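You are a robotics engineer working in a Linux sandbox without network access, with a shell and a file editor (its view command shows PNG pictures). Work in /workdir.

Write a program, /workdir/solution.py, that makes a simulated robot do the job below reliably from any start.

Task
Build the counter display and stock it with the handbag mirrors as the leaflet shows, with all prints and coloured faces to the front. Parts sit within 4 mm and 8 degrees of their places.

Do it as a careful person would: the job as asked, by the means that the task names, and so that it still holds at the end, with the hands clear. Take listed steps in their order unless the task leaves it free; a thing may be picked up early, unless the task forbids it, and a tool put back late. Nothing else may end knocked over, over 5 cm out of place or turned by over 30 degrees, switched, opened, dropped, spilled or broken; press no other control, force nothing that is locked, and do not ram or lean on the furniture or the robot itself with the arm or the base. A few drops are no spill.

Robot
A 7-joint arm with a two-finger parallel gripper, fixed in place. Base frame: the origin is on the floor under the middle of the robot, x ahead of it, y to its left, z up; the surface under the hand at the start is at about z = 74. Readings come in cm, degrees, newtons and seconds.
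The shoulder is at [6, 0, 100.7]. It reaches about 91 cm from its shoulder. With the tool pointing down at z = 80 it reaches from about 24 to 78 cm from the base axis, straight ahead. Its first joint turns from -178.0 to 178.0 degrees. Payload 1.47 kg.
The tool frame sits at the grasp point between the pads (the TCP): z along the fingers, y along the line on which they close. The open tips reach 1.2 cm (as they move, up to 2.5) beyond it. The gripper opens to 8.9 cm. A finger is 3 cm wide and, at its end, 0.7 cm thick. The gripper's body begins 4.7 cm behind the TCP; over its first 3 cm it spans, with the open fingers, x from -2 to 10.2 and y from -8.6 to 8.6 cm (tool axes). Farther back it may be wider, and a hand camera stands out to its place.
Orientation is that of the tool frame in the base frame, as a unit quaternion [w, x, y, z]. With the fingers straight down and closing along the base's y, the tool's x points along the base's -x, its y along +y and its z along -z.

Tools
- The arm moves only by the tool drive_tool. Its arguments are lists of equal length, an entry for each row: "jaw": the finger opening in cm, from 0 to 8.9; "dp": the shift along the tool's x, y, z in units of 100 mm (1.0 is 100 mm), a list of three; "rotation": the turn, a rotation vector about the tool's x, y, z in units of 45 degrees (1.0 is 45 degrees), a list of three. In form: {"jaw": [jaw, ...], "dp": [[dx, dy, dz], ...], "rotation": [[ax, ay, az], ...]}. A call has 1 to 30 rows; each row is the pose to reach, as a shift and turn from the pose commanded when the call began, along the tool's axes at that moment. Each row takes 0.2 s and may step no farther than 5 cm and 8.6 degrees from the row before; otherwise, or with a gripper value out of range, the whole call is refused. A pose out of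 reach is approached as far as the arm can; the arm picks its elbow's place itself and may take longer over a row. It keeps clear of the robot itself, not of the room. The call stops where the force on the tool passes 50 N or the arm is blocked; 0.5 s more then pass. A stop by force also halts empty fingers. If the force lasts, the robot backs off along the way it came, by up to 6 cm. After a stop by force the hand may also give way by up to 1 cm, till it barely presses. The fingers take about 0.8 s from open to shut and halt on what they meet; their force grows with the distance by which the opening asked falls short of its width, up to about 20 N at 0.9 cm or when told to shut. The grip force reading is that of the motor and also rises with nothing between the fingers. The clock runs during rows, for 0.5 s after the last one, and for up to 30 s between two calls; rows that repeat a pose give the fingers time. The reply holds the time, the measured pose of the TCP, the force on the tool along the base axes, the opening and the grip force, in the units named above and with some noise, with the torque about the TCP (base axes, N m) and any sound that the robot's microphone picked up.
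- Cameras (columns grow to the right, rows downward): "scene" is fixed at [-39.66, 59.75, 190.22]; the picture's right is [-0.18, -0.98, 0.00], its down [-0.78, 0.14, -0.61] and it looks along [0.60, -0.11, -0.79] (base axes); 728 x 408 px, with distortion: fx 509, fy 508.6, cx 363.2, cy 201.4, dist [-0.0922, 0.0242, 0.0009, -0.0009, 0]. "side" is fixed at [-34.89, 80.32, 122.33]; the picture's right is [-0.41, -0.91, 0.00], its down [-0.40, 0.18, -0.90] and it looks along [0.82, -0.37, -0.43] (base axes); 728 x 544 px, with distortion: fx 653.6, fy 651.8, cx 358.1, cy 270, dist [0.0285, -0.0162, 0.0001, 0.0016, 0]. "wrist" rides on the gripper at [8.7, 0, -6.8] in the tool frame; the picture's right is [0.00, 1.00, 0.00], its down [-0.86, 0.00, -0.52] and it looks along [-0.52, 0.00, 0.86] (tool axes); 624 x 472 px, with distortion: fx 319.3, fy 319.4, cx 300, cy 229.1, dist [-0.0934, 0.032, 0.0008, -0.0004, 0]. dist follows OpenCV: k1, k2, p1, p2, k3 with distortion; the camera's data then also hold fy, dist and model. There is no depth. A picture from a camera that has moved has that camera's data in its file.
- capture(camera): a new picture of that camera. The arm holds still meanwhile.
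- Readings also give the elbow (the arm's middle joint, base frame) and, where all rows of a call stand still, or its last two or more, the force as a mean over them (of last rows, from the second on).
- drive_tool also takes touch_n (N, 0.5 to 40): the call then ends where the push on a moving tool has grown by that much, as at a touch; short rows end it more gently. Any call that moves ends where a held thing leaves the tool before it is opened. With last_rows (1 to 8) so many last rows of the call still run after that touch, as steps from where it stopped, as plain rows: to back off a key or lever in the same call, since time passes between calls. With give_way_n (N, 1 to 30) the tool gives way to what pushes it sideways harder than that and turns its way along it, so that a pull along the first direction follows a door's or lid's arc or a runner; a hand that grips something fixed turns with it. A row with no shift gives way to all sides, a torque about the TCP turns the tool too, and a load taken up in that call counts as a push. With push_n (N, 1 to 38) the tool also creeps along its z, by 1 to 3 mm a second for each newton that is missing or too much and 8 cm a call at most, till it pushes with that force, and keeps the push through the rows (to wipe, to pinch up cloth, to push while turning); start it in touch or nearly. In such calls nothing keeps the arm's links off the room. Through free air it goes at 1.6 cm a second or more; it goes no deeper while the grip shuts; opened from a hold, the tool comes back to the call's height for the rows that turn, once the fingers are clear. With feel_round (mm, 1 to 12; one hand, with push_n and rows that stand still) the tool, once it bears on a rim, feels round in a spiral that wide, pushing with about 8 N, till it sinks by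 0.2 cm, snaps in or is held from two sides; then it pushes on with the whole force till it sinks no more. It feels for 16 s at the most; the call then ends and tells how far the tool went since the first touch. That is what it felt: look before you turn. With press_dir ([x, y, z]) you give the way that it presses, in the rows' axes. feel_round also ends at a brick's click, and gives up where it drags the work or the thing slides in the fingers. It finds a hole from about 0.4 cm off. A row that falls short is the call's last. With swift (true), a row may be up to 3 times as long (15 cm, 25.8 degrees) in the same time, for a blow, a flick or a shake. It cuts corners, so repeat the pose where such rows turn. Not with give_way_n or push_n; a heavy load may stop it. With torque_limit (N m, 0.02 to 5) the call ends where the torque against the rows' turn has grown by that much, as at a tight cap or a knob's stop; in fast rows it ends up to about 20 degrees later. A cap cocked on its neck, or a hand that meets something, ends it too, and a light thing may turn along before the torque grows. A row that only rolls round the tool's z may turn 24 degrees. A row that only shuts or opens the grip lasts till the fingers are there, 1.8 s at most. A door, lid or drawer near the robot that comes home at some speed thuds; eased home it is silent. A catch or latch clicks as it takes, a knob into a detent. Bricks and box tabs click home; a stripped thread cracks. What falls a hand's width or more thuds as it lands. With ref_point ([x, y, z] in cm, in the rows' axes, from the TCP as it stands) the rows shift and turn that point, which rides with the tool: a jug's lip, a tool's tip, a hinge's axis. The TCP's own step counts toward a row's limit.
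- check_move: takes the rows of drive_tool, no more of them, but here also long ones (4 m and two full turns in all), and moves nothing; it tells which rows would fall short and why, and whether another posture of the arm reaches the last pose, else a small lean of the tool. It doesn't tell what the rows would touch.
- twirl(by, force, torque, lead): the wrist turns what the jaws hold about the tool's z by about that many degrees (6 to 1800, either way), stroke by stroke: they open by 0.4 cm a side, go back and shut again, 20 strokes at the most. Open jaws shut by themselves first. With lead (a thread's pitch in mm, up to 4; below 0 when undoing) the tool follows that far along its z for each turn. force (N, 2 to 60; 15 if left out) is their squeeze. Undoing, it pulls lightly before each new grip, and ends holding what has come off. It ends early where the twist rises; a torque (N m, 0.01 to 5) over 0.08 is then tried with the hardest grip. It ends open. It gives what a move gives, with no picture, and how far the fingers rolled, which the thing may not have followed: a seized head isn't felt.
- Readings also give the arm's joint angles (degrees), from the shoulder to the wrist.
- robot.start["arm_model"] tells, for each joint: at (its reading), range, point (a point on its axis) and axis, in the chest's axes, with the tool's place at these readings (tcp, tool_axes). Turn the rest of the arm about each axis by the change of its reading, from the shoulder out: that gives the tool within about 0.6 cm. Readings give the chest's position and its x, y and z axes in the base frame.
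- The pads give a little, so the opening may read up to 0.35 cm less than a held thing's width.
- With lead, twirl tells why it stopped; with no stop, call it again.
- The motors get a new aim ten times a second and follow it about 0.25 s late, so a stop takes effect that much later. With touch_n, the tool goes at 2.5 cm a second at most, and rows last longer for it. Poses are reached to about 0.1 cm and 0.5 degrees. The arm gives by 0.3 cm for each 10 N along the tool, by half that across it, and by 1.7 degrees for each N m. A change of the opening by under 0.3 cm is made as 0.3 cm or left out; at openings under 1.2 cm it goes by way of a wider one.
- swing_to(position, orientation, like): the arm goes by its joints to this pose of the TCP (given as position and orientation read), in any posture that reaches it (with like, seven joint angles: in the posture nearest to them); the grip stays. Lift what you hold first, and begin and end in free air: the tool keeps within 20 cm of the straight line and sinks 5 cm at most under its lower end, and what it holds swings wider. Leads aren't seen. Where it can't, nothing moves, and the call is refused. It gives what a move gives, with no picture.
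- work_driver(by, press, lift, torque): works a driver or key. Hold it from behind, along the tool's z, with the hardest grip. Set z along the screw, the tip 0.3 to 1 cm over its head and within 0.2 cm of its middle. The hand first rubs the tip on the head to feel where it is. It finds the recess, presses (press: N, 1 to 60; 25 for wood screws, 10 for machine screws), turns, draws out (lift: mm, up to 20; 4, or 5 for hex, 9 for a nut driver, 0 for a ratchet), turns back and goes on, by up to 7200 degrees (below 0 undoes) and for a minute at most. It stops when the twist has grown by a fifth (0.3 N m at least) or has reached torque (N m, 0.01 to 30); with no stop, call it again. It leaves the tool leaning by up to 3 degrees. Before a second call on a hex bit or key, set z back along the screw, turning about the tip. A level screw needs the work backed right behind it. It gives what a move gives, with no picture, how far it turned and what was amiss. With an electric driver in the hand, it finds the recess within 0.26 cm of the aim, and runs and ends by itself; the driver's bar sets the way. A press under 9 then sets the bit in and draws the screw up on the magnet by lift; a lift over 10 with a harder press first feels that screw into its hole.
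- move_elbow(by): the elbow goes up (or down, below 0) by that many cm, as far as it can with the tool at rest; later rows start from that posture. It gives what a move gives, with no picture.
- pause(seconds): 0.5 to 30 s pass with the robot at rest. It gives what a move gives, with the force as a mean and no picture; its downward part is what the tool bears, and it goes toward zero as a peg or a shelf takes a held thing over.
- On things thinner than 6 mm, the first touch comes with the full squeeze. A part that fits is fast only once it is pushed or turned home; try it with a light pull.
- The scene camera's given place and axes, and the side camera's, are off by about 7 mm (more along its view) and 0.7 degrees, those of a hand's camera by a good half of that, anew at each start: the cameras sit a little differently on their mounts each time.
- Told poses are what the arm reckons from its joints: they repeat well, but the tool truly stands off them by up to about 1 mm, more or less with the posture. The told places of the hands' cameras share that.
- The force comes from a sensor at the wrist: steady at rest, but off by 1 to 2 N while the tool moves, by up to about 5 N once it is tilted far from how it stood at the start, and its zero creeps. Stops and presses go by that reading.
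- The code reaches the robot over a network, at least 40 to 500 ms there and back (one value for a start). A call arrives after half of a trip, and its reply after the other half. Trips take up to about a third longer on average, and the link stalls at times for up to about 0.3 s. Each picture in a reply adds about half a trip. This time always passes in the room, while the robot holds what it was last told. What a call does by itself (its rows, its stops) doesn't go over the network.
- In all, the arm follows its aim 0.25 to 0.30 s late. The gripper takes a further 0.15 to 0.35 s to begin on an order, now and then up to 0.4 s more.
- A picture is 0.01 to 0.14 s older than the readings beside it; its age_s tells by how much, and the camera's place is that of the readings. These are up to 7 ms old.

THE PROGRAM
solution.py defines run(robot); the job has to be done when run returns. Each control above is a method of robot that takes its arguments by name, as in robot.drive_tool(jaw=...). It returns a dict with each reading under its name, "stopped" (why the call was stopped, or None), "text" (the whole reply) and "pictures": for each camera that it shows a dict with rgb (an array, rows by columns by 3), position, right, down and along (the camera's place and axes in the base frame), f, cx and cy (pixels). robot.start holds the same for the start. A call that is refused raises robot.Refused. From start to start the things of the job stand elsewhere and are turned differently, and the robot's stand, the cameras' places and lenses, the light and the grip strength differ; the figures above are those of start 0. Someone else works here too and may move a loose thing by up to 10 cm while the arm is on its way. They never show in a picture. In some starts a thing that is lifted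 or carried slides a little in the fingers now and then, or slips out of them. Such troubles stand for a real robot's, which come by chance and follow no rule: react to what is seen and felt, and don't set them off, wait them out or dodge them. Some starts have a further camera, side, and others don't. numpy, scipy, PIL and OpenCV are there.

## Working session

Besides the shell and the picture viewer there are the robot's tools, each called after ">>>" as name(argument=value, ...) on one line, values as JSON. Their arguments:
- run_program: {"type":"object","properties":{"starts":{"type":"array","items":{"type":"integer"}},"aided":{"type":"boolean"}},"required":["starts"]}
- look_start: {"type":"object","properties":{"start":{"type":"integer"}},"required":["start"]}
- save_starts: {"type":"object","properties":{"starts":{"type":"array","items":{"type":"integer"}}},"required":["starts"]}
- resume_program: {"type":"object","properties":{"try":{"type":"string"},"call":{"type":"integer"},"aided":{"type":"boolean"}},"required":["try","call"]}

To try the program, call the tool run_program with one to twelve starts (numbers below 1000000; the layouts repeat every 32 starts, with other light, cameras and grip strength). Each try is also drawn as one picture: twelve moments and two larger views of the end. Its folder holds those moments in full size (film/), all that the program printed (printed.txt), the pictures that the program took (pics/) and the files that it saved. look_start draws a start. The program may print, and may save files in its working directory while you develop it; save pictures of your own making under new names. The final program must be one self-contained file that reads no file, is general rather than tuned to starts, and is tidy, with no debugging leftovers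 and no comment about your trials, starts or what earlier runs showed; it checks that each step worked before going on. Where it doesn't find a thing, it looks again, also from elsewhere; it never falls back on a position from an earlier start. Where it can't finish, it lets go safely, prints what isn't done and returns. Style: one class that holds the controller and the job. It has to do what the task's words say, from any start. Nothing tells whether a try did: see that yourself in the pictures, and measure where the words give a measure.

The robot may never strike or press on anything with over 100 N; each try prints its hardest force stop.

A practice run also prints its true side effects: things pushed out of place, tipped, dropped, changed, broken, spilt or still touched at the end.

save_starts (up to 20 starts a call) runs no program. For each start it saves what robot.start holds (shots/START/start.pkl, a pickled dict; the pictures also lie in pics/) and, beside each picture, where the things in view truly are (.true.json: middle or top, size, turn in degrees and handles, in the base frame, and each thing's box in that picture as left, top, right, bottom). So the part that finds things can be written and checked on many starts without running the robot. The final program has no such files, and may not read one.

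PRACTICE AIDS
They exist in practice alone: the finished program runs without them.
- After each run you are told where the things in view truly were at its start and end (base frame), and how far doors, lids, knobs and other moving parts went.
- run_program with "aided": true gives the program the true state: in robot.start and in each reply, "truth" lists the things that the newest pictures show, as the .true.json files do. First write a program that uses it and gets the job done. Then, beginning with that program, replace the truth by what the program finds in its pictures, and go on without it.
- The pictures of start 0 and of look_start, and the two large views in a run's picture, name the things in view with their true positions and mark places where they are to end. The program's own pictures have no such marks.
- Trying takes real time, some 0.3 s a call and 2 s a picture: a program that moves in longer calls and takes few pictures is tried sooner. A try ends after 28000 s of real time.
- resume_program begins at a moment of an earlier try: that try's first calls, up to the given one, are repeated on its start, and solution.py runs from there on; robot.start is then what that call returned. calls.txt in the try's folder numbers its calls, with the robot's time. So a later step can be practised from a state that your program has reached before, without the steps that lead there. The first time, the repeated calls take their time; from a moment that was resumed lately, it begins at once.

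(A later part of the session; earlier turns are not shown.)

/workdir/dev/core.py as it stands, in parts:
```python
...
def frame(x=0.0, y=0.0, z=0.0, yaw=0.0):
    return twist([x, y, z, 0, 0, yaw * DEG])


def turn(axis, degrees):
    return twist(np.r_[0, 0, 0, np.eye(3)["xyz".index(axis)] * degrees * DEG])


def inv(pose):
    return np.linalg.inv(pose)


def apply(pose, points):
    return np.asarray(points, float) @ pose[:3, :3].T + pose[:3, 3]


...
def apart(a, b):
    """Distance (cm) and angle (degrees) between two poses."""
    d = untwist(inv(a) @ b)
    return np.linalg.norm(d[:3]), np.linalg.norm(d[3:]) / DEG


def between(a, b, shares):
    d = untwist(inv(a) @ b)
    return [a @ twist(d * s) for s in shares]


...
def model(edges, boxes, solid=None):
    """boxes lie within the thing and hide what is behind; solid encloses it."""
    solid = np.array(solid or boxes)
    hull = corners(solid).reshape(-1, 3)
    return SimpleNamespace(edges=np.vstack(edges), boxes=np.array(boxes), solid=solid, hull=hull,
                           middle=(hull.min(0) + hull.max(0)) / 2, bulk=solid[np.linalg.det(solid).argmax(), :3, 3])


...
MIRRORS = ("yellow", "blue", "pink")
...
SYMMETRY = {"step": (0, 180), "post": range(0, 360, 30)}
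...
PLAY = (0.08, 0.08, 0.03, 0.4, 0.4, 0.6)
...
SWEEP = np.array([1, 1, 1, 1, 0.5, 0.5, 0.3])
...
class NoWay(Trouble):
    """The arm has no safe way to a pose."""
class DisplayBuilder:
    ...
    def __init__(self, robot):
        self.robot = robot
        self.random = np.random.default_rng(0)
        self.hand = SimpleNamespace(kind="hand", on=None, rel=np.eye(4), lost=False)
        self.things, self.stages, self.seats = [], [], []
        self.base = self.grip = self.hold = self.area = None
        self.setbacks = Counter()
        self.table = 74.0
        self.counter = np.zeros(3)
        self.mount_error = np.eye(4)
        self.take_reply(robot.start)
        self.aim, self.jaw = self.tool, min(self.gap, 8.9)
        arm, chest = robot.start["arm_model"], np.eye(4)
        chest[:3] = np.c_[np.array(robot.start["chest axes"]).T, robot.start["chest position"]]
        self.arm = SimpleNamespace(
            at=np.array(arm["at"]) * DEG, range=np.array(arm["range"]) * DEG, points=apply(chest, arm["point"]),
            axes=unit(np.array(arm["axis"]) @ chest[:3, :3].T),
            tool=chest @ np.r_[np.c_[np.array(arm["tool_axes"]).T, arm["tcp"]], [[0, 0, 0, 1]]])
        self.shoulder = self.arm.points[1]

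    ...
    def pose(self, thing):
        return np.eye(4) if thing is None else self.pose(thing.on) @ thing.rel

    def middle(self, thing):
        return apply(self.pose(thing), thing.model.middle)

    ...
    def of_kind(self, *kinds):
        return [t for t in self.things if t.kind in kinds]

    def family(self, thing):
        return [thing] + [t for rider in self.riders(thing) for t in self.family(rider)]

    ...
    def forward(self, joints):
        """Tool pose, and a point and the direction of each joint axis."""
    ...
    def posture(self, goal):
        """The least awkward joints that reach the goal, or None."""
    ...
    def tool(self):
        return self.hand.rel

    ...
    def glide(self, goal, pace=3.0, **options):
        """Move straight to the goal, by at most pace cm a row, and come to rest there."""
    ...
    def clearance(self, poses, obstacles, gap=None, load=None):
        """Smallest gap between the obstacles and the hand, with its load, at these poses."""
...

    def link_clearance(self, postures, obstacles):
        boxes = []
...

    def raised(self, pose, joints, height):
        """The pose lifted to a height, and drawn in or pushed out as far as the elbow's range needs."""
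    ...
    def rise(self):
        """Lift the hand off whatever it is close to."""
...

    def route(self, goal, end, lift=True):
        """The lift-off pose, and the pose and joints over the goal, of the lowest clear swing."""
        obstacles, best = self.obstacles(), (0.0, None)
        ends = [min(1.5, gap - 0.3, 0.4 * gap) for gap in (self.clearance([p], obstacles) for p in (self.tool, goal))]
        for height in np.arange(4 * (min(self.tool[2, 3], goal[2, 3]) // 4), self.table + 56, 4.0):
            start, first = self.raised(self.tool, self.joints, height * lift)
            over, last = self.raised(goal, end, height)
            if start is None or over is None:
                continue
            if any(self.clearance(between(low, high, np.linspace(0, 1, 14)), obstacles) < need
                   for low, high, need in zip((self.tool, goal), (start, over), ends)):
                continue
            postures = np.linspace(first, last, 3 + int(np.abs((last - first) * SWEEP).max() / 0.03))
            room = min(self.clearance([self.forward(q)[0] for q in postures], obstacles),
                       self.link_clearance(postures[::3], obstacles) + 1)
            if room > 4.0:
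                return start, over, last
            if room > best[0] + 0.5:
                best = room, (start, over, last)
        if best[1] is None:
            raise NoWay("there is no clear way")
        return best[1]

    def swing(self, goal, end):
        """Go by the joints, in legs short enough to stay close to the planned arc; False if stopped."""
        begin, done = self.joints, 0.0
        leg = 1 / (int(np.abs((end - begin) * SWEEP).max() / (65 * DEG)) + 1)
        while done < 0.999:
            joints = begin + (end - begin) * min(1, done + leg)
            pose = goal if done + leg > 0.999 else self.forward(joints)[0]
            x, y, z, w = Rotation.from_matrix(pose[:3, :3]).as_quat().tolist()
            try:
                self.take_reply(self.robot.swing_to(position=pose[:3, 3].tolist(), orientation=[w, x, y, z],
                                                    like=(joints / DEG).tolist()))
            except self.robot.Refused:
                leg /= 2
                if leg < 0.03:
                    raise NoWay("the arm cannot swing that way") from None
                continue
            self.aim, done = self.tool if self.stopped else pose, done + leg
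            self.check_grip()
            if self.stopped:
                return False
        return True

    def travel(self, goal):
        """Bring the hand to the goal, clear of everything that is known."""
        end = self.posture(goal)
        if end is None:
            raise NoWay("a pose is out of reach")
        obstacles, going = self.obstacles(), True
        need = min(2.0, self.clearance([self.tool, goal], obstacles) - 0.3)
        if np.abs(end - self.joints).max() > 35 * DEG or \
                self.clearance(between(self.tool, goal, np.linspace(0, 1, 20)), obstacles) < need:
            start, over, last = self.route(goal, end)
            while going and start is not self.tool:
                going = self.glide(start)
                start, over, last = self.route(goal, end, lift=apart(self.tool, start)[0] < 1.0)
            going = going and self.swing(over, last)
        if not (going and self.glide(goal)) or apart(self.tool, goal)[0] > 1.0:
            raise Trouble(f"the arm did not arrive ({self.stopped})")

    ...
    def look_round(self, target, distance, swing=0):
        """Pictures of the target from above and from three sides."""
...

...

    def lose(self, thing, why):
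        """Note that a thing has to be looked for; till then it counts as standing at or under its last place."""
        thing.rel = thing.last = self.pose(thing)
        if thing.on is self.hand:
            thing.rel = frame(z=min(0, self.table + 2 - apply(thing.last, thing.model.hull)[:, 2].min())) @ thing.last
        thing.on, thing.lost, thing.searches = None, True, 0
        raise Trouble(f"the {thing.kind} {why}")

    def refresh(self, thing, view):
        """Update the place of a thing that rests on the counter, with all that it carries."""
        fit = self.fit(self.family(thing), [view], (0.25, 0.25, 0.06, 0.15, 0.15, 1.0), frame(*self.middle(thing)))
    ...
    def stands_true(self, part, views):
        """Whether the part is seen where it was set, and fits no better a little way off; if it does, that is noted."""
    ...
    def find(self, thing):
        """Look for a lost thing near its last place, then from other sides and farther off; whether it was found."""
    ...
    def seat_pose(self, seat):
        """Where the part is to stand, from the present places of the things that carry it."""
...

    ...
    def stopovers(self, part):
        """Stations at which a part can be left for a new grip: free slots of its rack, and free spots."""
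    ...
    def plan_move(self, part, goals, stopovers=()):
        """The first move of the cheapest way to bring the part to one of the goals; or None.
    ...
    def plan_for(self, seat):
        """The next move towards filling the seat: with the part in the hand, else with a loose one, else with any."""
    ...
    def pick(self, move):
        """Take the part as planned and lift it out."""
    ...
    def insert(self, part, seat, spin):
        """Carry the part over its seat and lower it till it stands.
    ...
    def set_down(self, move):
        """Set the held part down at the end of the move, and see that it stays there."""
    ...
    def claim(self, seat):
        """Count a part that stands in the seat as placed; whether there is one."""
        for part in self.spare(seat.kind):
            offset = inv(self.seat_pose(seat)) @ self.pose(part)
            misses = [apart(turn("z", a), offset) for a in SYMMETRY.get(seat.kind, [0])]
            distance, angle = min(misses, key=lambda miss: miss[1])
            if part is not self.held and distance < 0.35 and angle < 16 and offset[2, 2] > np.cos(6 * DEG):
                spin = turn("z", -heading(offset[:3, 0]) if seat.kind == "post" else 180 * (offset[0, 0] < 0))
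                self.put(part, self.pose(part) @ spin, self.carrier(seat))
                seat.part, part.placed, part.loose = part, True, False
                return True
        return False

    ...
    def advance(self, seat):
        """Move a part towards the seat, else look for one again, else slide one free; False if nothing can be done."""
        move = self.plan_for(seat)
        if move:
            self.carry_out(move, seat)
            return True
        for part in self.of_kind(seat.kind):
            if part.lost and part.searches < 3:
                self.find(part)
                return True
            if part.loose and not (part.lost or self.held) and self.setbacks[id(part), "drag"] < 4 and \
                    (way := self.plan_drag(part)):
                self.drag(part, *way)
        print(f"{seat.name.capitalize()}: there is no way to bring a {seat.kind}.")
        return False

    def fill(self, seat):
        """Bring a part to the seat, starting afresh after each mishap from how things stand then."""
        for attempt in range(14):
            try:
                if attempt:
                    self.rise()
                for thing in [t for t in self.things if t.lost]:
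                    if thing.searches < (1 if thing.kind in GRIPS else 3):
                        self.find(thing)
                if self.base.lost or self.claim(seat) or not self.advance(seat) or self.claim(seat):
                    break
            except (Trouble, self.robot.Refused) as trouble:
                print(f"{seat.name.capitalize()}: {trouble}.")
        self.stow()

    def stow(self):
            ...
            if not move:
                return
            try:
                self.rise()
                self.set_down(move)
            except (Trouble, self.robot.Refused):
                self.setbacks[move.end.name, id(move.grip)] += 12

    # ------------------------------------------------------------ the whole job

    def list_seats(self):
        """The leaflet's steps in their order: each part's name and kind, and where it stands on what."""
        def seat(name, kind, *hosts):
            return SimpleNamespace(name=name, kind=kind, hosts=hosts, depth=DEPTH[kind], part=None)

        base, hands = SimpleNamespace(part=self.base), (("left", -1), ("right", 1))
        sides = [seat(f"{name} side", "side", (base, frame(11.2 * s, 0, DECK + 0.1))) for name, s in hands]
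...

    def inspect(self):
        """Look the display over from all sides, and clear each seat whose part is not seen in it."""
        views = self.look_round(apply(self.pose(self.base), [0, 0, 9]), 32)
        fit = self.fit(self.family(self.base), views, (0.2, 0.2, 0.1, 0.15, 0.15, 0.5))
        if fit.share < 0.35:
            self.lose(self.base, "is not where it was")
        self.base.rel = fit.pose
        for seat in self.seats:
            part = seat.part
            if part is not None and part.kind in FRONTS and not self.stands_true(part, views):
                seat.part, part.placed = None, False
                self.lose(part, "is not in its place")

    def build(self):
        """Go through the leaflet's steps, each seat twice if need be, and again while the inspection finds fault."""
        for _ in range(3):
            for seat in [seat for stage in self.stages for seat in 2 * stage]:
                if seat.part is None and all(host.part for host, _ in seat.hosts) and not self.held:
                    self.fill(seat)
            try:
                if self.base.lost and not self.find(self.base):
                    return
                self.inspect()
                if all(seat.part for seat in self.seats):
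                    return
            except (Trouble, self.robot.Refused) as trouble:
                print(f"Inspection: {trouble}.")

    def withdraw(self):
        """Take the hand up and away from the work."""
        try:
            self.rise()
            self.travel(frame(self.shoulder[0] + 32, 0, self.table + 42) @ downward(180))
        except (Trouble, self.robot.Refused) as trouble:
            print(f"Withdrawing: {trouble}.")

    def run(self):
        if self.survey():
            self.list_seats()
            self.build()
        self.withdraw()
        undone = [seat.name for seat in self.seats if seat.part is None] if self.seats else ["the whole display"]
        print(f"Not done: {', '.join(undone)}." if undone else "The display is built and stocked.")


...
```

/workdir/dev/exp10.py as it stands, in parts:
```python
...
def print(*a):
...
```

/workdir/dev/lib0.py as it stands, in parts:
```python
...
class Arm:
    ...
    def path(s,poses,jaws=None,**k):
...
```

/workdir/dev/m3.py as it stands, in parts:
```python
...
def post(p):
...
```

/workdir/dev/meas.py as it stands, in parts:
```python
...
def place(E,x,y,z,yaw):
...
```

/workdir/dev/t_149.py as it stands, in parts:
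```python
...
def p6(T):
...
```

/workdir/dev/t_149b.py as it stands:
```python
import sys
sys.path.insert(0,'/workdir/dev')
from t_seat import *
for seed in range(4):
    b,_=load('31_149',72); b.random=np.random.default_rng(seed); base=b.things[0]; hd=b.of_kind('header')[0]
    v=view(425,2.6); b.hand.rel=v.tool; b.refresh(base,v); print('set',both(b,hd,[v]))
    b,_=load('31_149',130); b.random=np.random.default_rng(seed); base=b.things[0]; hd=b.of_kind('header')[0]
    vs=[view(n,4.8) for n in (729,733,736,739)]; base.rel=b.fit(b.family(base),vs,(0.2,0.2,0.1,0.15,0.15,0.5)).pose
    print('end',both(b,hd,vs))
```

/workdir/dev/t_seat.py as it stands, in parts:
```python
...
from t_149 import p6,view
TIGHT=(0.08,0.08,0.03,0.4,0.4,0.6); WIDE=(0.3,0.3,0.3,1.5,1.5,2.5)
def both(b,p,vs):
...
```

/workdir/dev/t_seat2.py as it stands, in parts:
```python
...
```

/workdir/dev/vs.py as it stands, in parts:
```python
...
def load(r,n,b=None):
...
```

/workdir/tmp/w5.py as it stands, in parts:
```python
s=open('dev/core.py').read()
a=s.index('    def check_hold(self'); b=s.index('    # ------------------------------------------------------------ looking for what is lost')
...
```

```bash
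cd /workdir && cp dev/core.py dev/core_032.py && python3 - <<'E'
s=open('dev/core.py').read()
def rep(a,b):
    global s
    assert s.count(a)==1,a
    s=s.replace(a,b)
a=s.index('    def route(self, goal, end, lift=True):'); b=s.index('    def swing(self, goal, end):')
s=s[:a]+'''    def ascents(self, pose, joints, heights, obstacles):
        """For each height, the way up from the pose or None: straight up to a bend, and on to the top."""
        gap, bend = self.clearance([pose], obstacles), pose
        for height in heights:
            top, found = self.raised(pose, joints, height)
            if top is None or \\
                    self.clearance(between(bend, top, np.linspace(0, 1, 14)), obstacles) < min(1.5, gap - 0.3, 0.4 * gap):
                yield None
                continue
            bend = top if np.allclose(top[:2], pose[:2]) else bend
            yield SimpleNamespace(bend=bend, top=top, joints=found)

    def route(self, goal, end, lift=True):
        """The ways up from the tool and from the goal to the lowest clear swing."""
        obstacles, best = self.obstacles(), (0.0, None)
        heights = np.arange(4 * (min(self.tool[2, 3], goal[2, 3]) // 4), self.table + 56, 4.0)
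        for up, down in zip(self.ascents(self.tool, self.joints, heights * lift, obstacles),
                            self.ascents(goal, end, heights, obstacles)):
            if up is None or down is None:
                continue
            count = 3 + int(np.abs((down.joints - up.joints) * SWEEP).max() / 0.03)
            postures = np.linspace(up.joints, down.joints, count)
            room = min(self.clearance([self.forward(q)[0] for q in postures], obstacles),
                       self.link_clearance(postures[::3], obstacles) + 1)
            if room > 4.0:
                return up, down
            if room > best[0] + 0.5:
                best = room, (up, down)
        if best[1] is None:
            raise NoWay("there is no clear way")
        return best[1]

'''+s[b:]
rep('''            if top is None or \\
                    self.clearance(between(bend, top, np.linspace(0, 1, 14)), obstacles) < min(1.5, gap - 0.3, 0.4 * gap):
''','''            if top is None or self.clearance(between(bend, top, np.linspace(0, 1, 14)), obstacles) < need:
''')
rep('''        gap, bend = self.clearance([pose], obstacles), pose
''','''        gap = self.clearance([pose], obstacles)
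        need, bend = min(1.5, gap - 0.3, 0.4 * gap), pose
''')
rep('''            start, over, last = self.route(goal, end)
            while going and start is not self.tool:
                going = self.glide(start)
                start, over, last = self.route(goal, end, lift=apart(self.tool, start)[0] < 1.0)
            going = going and self.swing(over, last)
''','''            up, down = self.route(goal, end)
            while going and up.top is not self.tool:
                stage = up.top if up.bend is self.tool else up.bend
                going = self.glide(stage)
                up, down = self.route(goal, end, lift=apart(self.tool, stage)[0] < 1.0)
            going = going and self.swing(down.top, down.joints) and (down.bend is down.top or self.glide(down.bend))
''')
rep('''        self.things, self.stages, self.seats = [], [], []
''','''        self.things, self.stages, self.seats, self.in_the_way = [], [], [], []
''')
rep('''            offset = inv(self.seat_pose(seat)) @ self.pose(part)
            misses = [apart(turn("z", a), offset) for a in SYMMETRY.get(seat.kind, [0])]
''','''            offset, middle = inv(self.seat_pose(seat)) @ self.pose(part), frame(*part.model.middle)
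            misses = [apart(turn("z", a) @ middle, offset @ middle) for a in SYMMETRY.get(seat.kind, [0])]
''')
rep('''        move = self.plan_for(seat)
        if move:
''','''        while self.in_the_way and not self.held:
            self.stow(self.in_the_way.pop())
        move = self.plan_for(seat)
        if move:
''')
a=s.index('        self.stow()\n'); b=s.index('    # ------------------------------------------------------------ the whole job')
s=s[:a]+'''        if self.held:
            self.stow(self.held)

    def stow(self, part):
        """Put a part that has no place for now out of the way, from the hand or from the display."""
        for _ in range(4):
            move = not (part.lost or part.placed) and self.plan_move(part, self.stopovers(part))
            if not move:
                return
            try:
                self.rise()
                if not self.held:
                    self.pick(move)
                self.set_down(move)
                return
            except (Trouble, self.robot.Refused):
                self.setbacks[move.end.name, id(move.grip)] += 12

'''+s[b:]
a=s.index('    def inspect(self):'); b=s.index('    def withdraw(self):')
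s=s[:a]+'''    def inspect(self):
        """Look the display over from all sides; a part that is out of place loses its seat, as do those on it."""
        views = self.look_round(apply(self.pose(self.base), [0, 0, 9]), 32)
        fit = self.fit(self.family(self.base), views, (0.2, 0.2, 0.1, 0.15, 0.15, 0.5))
        if fit.share < 0.35:
            self.lose(self.base, "is not where it was")
        self.base.rel = fit.pose
        for seat, part in [(seat, seat.part) for seat in self.seats if seat.part]:
            astray, unborne = not self.stands_true(part, views), not self.is_borne(seat)
            if astray or unborne:
                seat.part, part.placed = None, False
            if unborne:
                self.in_the_way.append(part)
            if astray:
                print(f"Inspection: the {seat.name} is not in its place.")
                self.mislay(part)

    @staticmethod
    def is_borne(seat):
        return all(host.part for host, _ in seat.hosts)

    def work_through(self, stages):
        """Fill the seats in their order, each twice if need be, and again while the inspection finds fault."""
        for _ in range(3):
            for seat in [seat for stage in stages for seat in 2 * stage]:
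                if seat.part is None and self.is_borne(seat) and not self.held:
                    self.fill(seat)
            try:
                if self.base.lost and not self.find(self.base):
                    return
                self.inspect()
                if all(seat.part for stage in stages for seat in stage):
                    return
            except (Trouble, self.robot.Refused) as trouble:
                print(f"Inspection: {trouble}.")

'''+s[b:]
rep('''            self.build()
''','''            self.work_through([stage for stage in self.stages if stage[0].kind not in MIRRORS])
            self.work_through(self.stages)
''')
rep('''    def lose(self, thing, why):
        """Note that a thing has to be looked for; till then it counts as standing at or under its last place."""
''','''    def mislay(self, thing):
        """Note that a thing has to be looked for; till then it counts as standing at or under its last place."""
''')
rep('''        thing.on, thing.lost, thing.searches = None, True, 0
''','''        thing.on, thing.lost, thing.searches = None, True, 0

    def lose(self, thing, why):
        self.mislay(thing)
''')
open('dev/core.py','w').write(s)
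E
awk 'length>120' dev/core.py; cat > dev/t_lean.py <<'E'
import sys
sys.path.insert(0,'/workdir/dev')
from vs import *
from t_149 import p6
for r,last in (('32_212',169),('32_213',232),('32_209',171),('32_211',154)):
  for seed in range(2):
    vs=[]
    for n in range(last-3,last+1): b,v=load(r,n); vs.append(v)
    b.random=np.random.default_rng(seed)
    base=b.things[0]; base.rel=b.fit(b.family(base),vs,(0.2,0.2,0.1,0.15,0.15,0.5)).pose
    for p in b.of_kind('post'):
        F=[b.fit([p],vs,s,frame(*b.middle(p))) for s in (PLAY,(0.3,0.3,0.3,1.5,1.5,2.5),(0.45,0.45,0.3,2.5,2.5,2.5))]
        print(r,F[0].count,[round(f.share,2) for f in F],p6(inv(b.pose(p))@F[1].pose),p6(inv(b.pose(p))@F[2].pose))
b,v=load('32_210',57); b.joints=b.posture(b.tool); b.base=b.things[0]; post=b.held
for spin in range(0,360,90):
  goal=b.base.rel@frame(8.5,8,.7)@frame(z=6.4)@turn('z',spin)@inv(post.rel); up,down=b.route(goal,b.posture(goal))
  print([np.round(p[:3,3]).tolist() for p in (up.bend,up.top,down.top,down.bend,goal)])
E
python3 dev/t_lean.py
```

```text
32_212 164 [np.float64(0.39), np.float64(0.43), np.float64(0.43)] [-0.09, 0.09, 0.12, 0.9, 0.8, 0.04] [-0.08, 0.11, 0.12, 1.0, 0.75, 0.03]
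32_212 153 [np.float64(0.74), np.float64(0.69), np.float64(0.68)] [-0.23, 0.19, -0.49, 0.48, 0.93, 0.28] [-0.24, 0.19, -0.5, 0.49, 0.98, 0.27]
32_212 164 [np.float64(0.38), np.float64(0.42), np.float64(0.51)] [-0.12, 0.03, 0.12, 0.7, 0.91, -0.01] [-1.03, 0.63, 0.18, 2.8, 4.08, 0.06]
32_212 153 [np.float64(0.74), np.float64(0.74), np.float64(0.75)] [-0.25, 0.2, 0.08, 0.53, 1.08, 0.31] [-0.23, 0.18, -0.05, 0.42, 0.97, 0.24]
32_213 233 [np.float64(0.77), np.float64(0.77), np.float64(0.77)] [-0.05, 0.04, 0.02, 0.37, 0.41, 0.11] [-0.05, 0.04, 0.02, 0.36, 0.42, 0.12]
32_213 236 [np.float64(0.33), np.float64(0.49), np.float64(0.83)] [-0.18, -0.03, 0.23, 0.09, 1.51, 0.03] [0.06, -0.0, -0.01, -1.89, -6.0, 0.17]
32_213 233 [np.float64(0.77), np.float64(0.77), np.float64(0.77)] [-0.05, 0.04, 0.02, 0.37, 0.4, 0.09] [-0.05, 0.04, 0.02, 0.36, 0.42, 0.13]
32_213 237 [np.float64(0.33), np.float64(0.49), np.float64(0.83)] [-0.18, -0.03, 0.23, 0.09, 1.52, 0.03] [0.06, -0.0, -0.01, -1.89, -5.99, 0.17]
32_209 247 [np.float64(0.71), np.float64(0.7), np.float64(0.7)] [0.05, 0.02, 0.27, 0.13, -0.07, 0.24] [0.05, 0.02, 0.27, 0.14, -0.08, 0.23]
32_209 189 [np.float64(0.56), np.float64(0.53), np.float64(0.54)] [0.11, 0.02, -0.49, -0.18, -0.45, -0.22] [0.11, 0.02, -0.44, -0.17, -0.46, -0.19]
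32_209 247 [np.float64(0.71), np.float64(0.7), np.float64(0.7)] [0.05, 0.02, 0.27, 0.15, -0.09, 0.23] [0.05, 0.02, 0.27, 0.13, -0.08, 0.25]
32_209 189 [np.float64(0.56), np.float64(0.53), np.float64(0.54)] [0.09, 0.02, -0.49, -0.14, -0.37, -0.13] [0.1, 0.02, -0.34, -0.16, -0.42, -0.21]
32_211 156 [np.float64(0.69), np.float64(0.68), np.float64(0.68)] [0.05, 0.14, -0.18, 0.35, 0.43, -0.04] [0.05, 0.15, -0.19, 0.37, 0.43, -0.05]
32_211 258 [np.float64(0.71), np.float64(0.71), np.float64(0.71)] [-0.04, 0.07, -0.02, 0.32, 0.3, 0.15] [-0.04, 0.07, -0.02, 0.33, 0.32, 0.15]
32_211 156 [np.float64(0.69), np.float64(0.68), np.float64(0.68)] [0.05, 0.14, -0.18, 0.36, 0.42, -0.05] [0.05, 0.15, -0.17, 0.37, 0.44, -0.04]
32_211 258 [np.float64(0.71), np.float64(0.71), np.float64(0.71)] [-0.04, 0.07, -0.02, 0.33, 0.32, 0.16] [-0.04, 0.07, -0.02, 0.33, 0.32, 0.15]
[[25.0, 62.0, 104.0], [23.0, 53.0, 116.0], [54.0, 32.0, 116.0], [59.0, 35.0, 108.0], [59.0, 35.0, 97.0]]
[[25.0, 62.0, 104.0], [23.0, 53.0, 116.0], [54.0, 32.0, 116.0], [59.0, 35.0, 108.0], [59.0, 35.0, 97.0]]
[[25.0, 62.0, 104.0], [23.0, 53.0, 116.0], [54.0, 32.0, 116.0], [60.0, 35.0, 104.0], [60.0, 35.0, 97.0]]
[[25.0, 62.0, 104.0], [23.0, 53.0, 116.0], [54.0, 32.0, 116.0], [60.0, 35.0, 104.0], [60.0, 35.0, 97.0]]
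```

```bash
cd /workdir && sed -i 's/F=\[b.fit(\[p\],vs,s,frame(\*b.middle(p))) for s in .*/F=[b.fit([p],vs,s) for s in (PLAY,(0.3,0.3,0.2,3,3,2.5),(0.25,0.25,0.15,3.2,3.2,2))]/; s/for seed in range(2)/for seed in range(4)/; s/,(.32_209.,171),(.32_211.,154)//' dev/t_lean.py && python3 dev/t_lean.py | sed 's/np.float64//g' | head -16
sed -i 's/WIDE=(0.3,0.3,0.3,1.5,1.5,2.5)/WIDE=(0.3,0.3,0.2,3,3,2.5)/; s/,frame(\*b.middle(p)))/)/g' dev/t_seat.py; python3 dev/t_149b.py | sed 's/np.float64//g' | cut -c1-200
(OMP_NUM_THREADS=1 python3 dev/t_seat.py a 023 029 &  OMP_NUM_THREADS=1 python3 dev/t_seat.py b 026 031; wait); python3 dev/t_seat2.py
```

```text
32_212 164 [(0.4), (0.85), (0.85)] [-0.06, 0.14, 0.12, 3.12, 6.68, 0.07] [-0.06, 0.14, 0.12, 3.12, 6.7, 0.04]
32_212 153 [(0.74), (0.76), (0.74)] [-0.22, 0.17, -0.04, 0.37, 0.91, 0.29] [-0.2, 0.16, -0.04, 0.34, 0.85, 0.18]
32_212 164 [(0.39), (0.85), (0.85)] [-0.06, 0.14, 0.12, 3.12, 6.69, 0.07] [-0.06, 0.14, 0.12, 3.12, 6.7, 0.03]
32_212 153 [(0.74), (0.75), (0.75)] [-0.24, 0.19, 0.07, 0.51, 1.04, 0.35] [-0.21, 0.17, -0.07, 0.37, 0.91, 0.2]
32_212 163 [(0.39), (0.85), (0.85)] [-0.06, 0.14, 0.12, 3.12, 6.69, 0.07] [-0.06, 0.14, 0.12, 3.11, 6.7, 0.04]
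32_212 153 [(0.73), (0.75), (0.72)] [-0.22, 0.17, -0.03, 0.38, 0.92, 0.29] [-0.22, 0.17, -0.12, 0.4, 0.93, 0.23]
32_212 163 [(0.39), (0.85), (0.85)] [-0.06, 0.14, 0.13, 3.13, 6.68, 0.07] [-0.06, 0.14, 0.12, 3.12, 6.7, 0.03]
32_212 153 [(0.74), (0.75), (0.7)] [-0.22, 0.17, -0.04, 0.39, 0.93, 0.29] [-0.23, 0.18, -0.22, 0.43, 1.0, 0.22]
32_213 233 [(0.77), (0.77), (0.76)] [-0.05, 0.04, 0.02, 0.37, 0.41, 0.1] [-0.05, 0.04, 0.02, 0.37, 0.4, 0.05]
32_213 226 [(0.33), (0.83), (0.83)] [0.06, -0.0, -0.0, -1.89, -6.0, 0.15] [0.06, -0.0, -0.0, -1.9, -6.01, 0.09]
32_213 233 [(0.77), (0.77), (0.76)] [-0.05, 0.04, 0.02, 0.38, 0.4, 0.1] [-0.05, 0.04, 0.02, 0.36, 0.41, 0.06]
32_213 226 [(0.33), (0.83), (0.83)] [0.06, -0.0, -0.0, -1.89, -6.0, 0.14] [0.06, -0.0, -0.0, -1.9, -6.01, 0.1]
32_213 233 [(0.77), (0.77), (0.77)] [-0.05, 0.04, 0.02, 0.37, 0.41, 0.08] [-0.05, 0.04, 0.02, 0.39, 0.4, 0.05]
32_213 226 [(0.34), (0.83), (0.83)] [0.06, -0.0, -0.01, -1.89, -6.0, 0.14] [0.05, -0.0, -0.0, -1.89, -6.0, 0.09]
32_213 233 [(0.77), (0.77), (0.77)] [-0.05, 0.04, 0.02, 0.37, 0.4, 0.09] [-0.05, 0.04, 0.01, 0.36, 0.41, 0.07]
32_213 226 [(0.33), (0.83), (0.83)] [0.06, -0.0, -0.0, -1.9, -6.01, 0.14] [0.06, -0.0, -0.0, -1.9, -6.0, 0.1]
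set {'kind': 'header', 'n': 155, 'a': (0.36732336274042793), 'w': (0.8464311332735837), 'wn': 152, 'off': (0.5525217594251352), 'd': [0.3, -0.49, -0.12, 0.05, -2.0, 3.63]}
end {'kind': 'header', 'n': 516, 'a': (0.4145035023051523), 'w': (0.8134173171543319), 'wn': 522, 'off': (0.5599832250471385), 'd': [0.06, -0.54, 0.11, 0.15, -0.06, 3.84]}
set {'kind': 'header', 'n': 155, 'a': (0.3624714809449029), 'w': (0.7428303613807045), 'wn': 157, 'off': (0.6412607985415727), 'd': [0.18, -0.76, 0.03, -2.86, -1.02, 3.65]}
end {'kind': 'header', 'n': 519, 'a': (0.42004135989068947), 'w': (0.8129528728763948), 'wn': 522, 'off': (0.561023596627995), 'd': [0.07, -0.54, 0.11, 0.15, -0.06, 3.84]}
set {'kind': 'header', 'n': 155, 'a': (0.3558881463267234), 'w': (0.8532429594243002), 'wn': 152, 'off': (0.5324505939994243), 'd': [0.27, -0.49, -0.08, 0.02, -1.67, 3.59]}
end {'kind': 'header', 'n': 517, 'a': (0.41879484144920287), 'w': (0.8132850754574782), 'wn': 522, 'off': (0.5608781338614123), 'd': [0.07, -0.54, 0.11, 0.15, -0.06, 3.84]}
set {'kind': 'header', 'n': 155, 'a': (0.38187850923739364), 'w': (0.8053461938013212), 'wn': 152, 'off': (0.5388094091937365), 'd': [0.32, -0.49, -0.0, -0.03, -2.24, 3.63]}
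end {'kind': 'header', 'n': 519, 'a': (0.42116769991035796), 'w': (0.8138323356686145), 'wn': 522, 'off': (0.5600904262652288), 'd': [0.07, -0.54, 0.11, 0.15, -0.06, 3.84]}
set side 64 n [119.  146.5] tight [0.81 0.84 0.9 ] off [0.05 0.15 0.25]
set step 96 n [178. 199.] tight [0.67 0.74 0.84] off [0.05 0.11 0.18]
set post 64 n [ 78. 140.] tight [0.66 0.75 0.85] off [0.17 0.41 0.62]
      026_123 70 n 140/136 tight 0.66 wide 0.84 off 0.62 [-0.1, 0.05, -0.58, -0.66, 1.35, -0.12]
      026_122 54 n 78/79 tight 0.75 wide 0.87 off 0.44 [0.18, -0.04, -0.42, 0.51, -0.79, -0.06]
      023_107 56 n 140/138 tight 0.76 wide 0.85 off 0.37 [-0.03, 0.18, -0.37, 1.14, 0.18, -0.15]
set ticket 32 n [130. 155.] tight [0.91 0.96 0.98] off [0.15 0.27 0.38]
      029_147 70 n 157/152 tight 0.98 wide 0.98 off 0.38 [-0.17, 0.03, -0.32, 0.52, -1.2, -0.09]
      029_146 60 n 157/157 tight 0.99 wide 0.98 off 0.26 [-0.14, -0.01, -0.12, -0.33, -3.15, 0.27]
      029_145 60 n 155/160 tight 0.99 wide 0.98 off 0.27 [-0.2, 0.0, 0.23, -0.11, 1.64, -0.39]
set header 32 n [118. 147.] tight [0.81 0.83 0.89] off [0.15 0.29 0.32]
      026_117 68 n 120/121 tight 0.87 wide 0.93 off 0.32 [0.23, -0.02, -0.3, -0.1, -2.09, 0.05]
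      029_144 68 n 124/150 tight 0.88 wide 0.94 off 0.26 [-0.19, -0.06, -0.22, -0.58, 1.48, -0.11]
      026_119 66 n 118/120 tight 0.88 wide 0.92 off 0.32 [0.23, -0.02, -0.29, -0.23, -1.87, -0.11]
set mirror 288 n [102. 110.] tight [0.58 0.63 0.71] off [0.16 0.38 0.55]
      029_146 78 n 129/131 tight 0.64 wide 0.75 off 0.30 [0.01, 0.01, 0.24, 3.49, -0.4, -0.34]
      026_114 90 n 104/104 tight 0.71 wide 0.81 off 0.26 [0.1, 0.17, -0.22, 0.92, -0.44, 0.05]
      026_113 133 n 110/106 tight 0.70 wide 0.79 off 0.45 [0.02, 0.26, -0.4, 0.95, -0.25, 0.03]
end side 64 n [ 76.  113.5] tight [0.63 0.66 0.78] off [0.24 0.61 0.93]
      023_111 173 n 151/164 tight 0.63 wide 0.68 off 0.27 [-0.05, -0.1, 0.27, -1.25, 0.27, -0.43]
      026_123 140 n 125/99 tight 0.69 wide 0.73 off 0.81 [0.52, -0.04, 0.07, -2.6, 4.12, 1.69]
      029_136 150 n 104/113 tight 0.82 wide 0.81 off 0.35 [0.13, 0.22, 0.3, 0.86, -1.1, -1.75]
end step 96 n [362. 552.] tight [0.52 0.57 0.72] off [0.03 0.07 0.12]
end post 64 n [123.  173.5] tight [0.62 0.68 0.75] off [0.09 0.21 0.3 ]
      026_118 145 n 202/189 tight 0.73 wide 0.73 off 0.28 [-0.18, 0.01, 0.24, -0.05, 0.16, 0.32]
      031_149 130 n 230/228 tight 0.74 wide 0.73 off 0.30 [-0.05, 0.03, 0.3, 0.21, 0.48, 0.07]
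end ticket 32 n [525. 562.] tight [0.87 0.87 0.91] off [0.07 0.18 0.2 ]
end header 32 n [367.  435.5] tight [0.73 0.75 0.85] off [0.1  0.17 0.27]
      029_147 136 n 402/401 tight 0.73 wide 0.89 off 0.27 [0.14, 0.01, 0.23, 0.45, -0.1, -0.23]
end mirror 288 n [171. 364.] tight [0.56 0.63 0.73] off [0.1  0.18 0.23]
```

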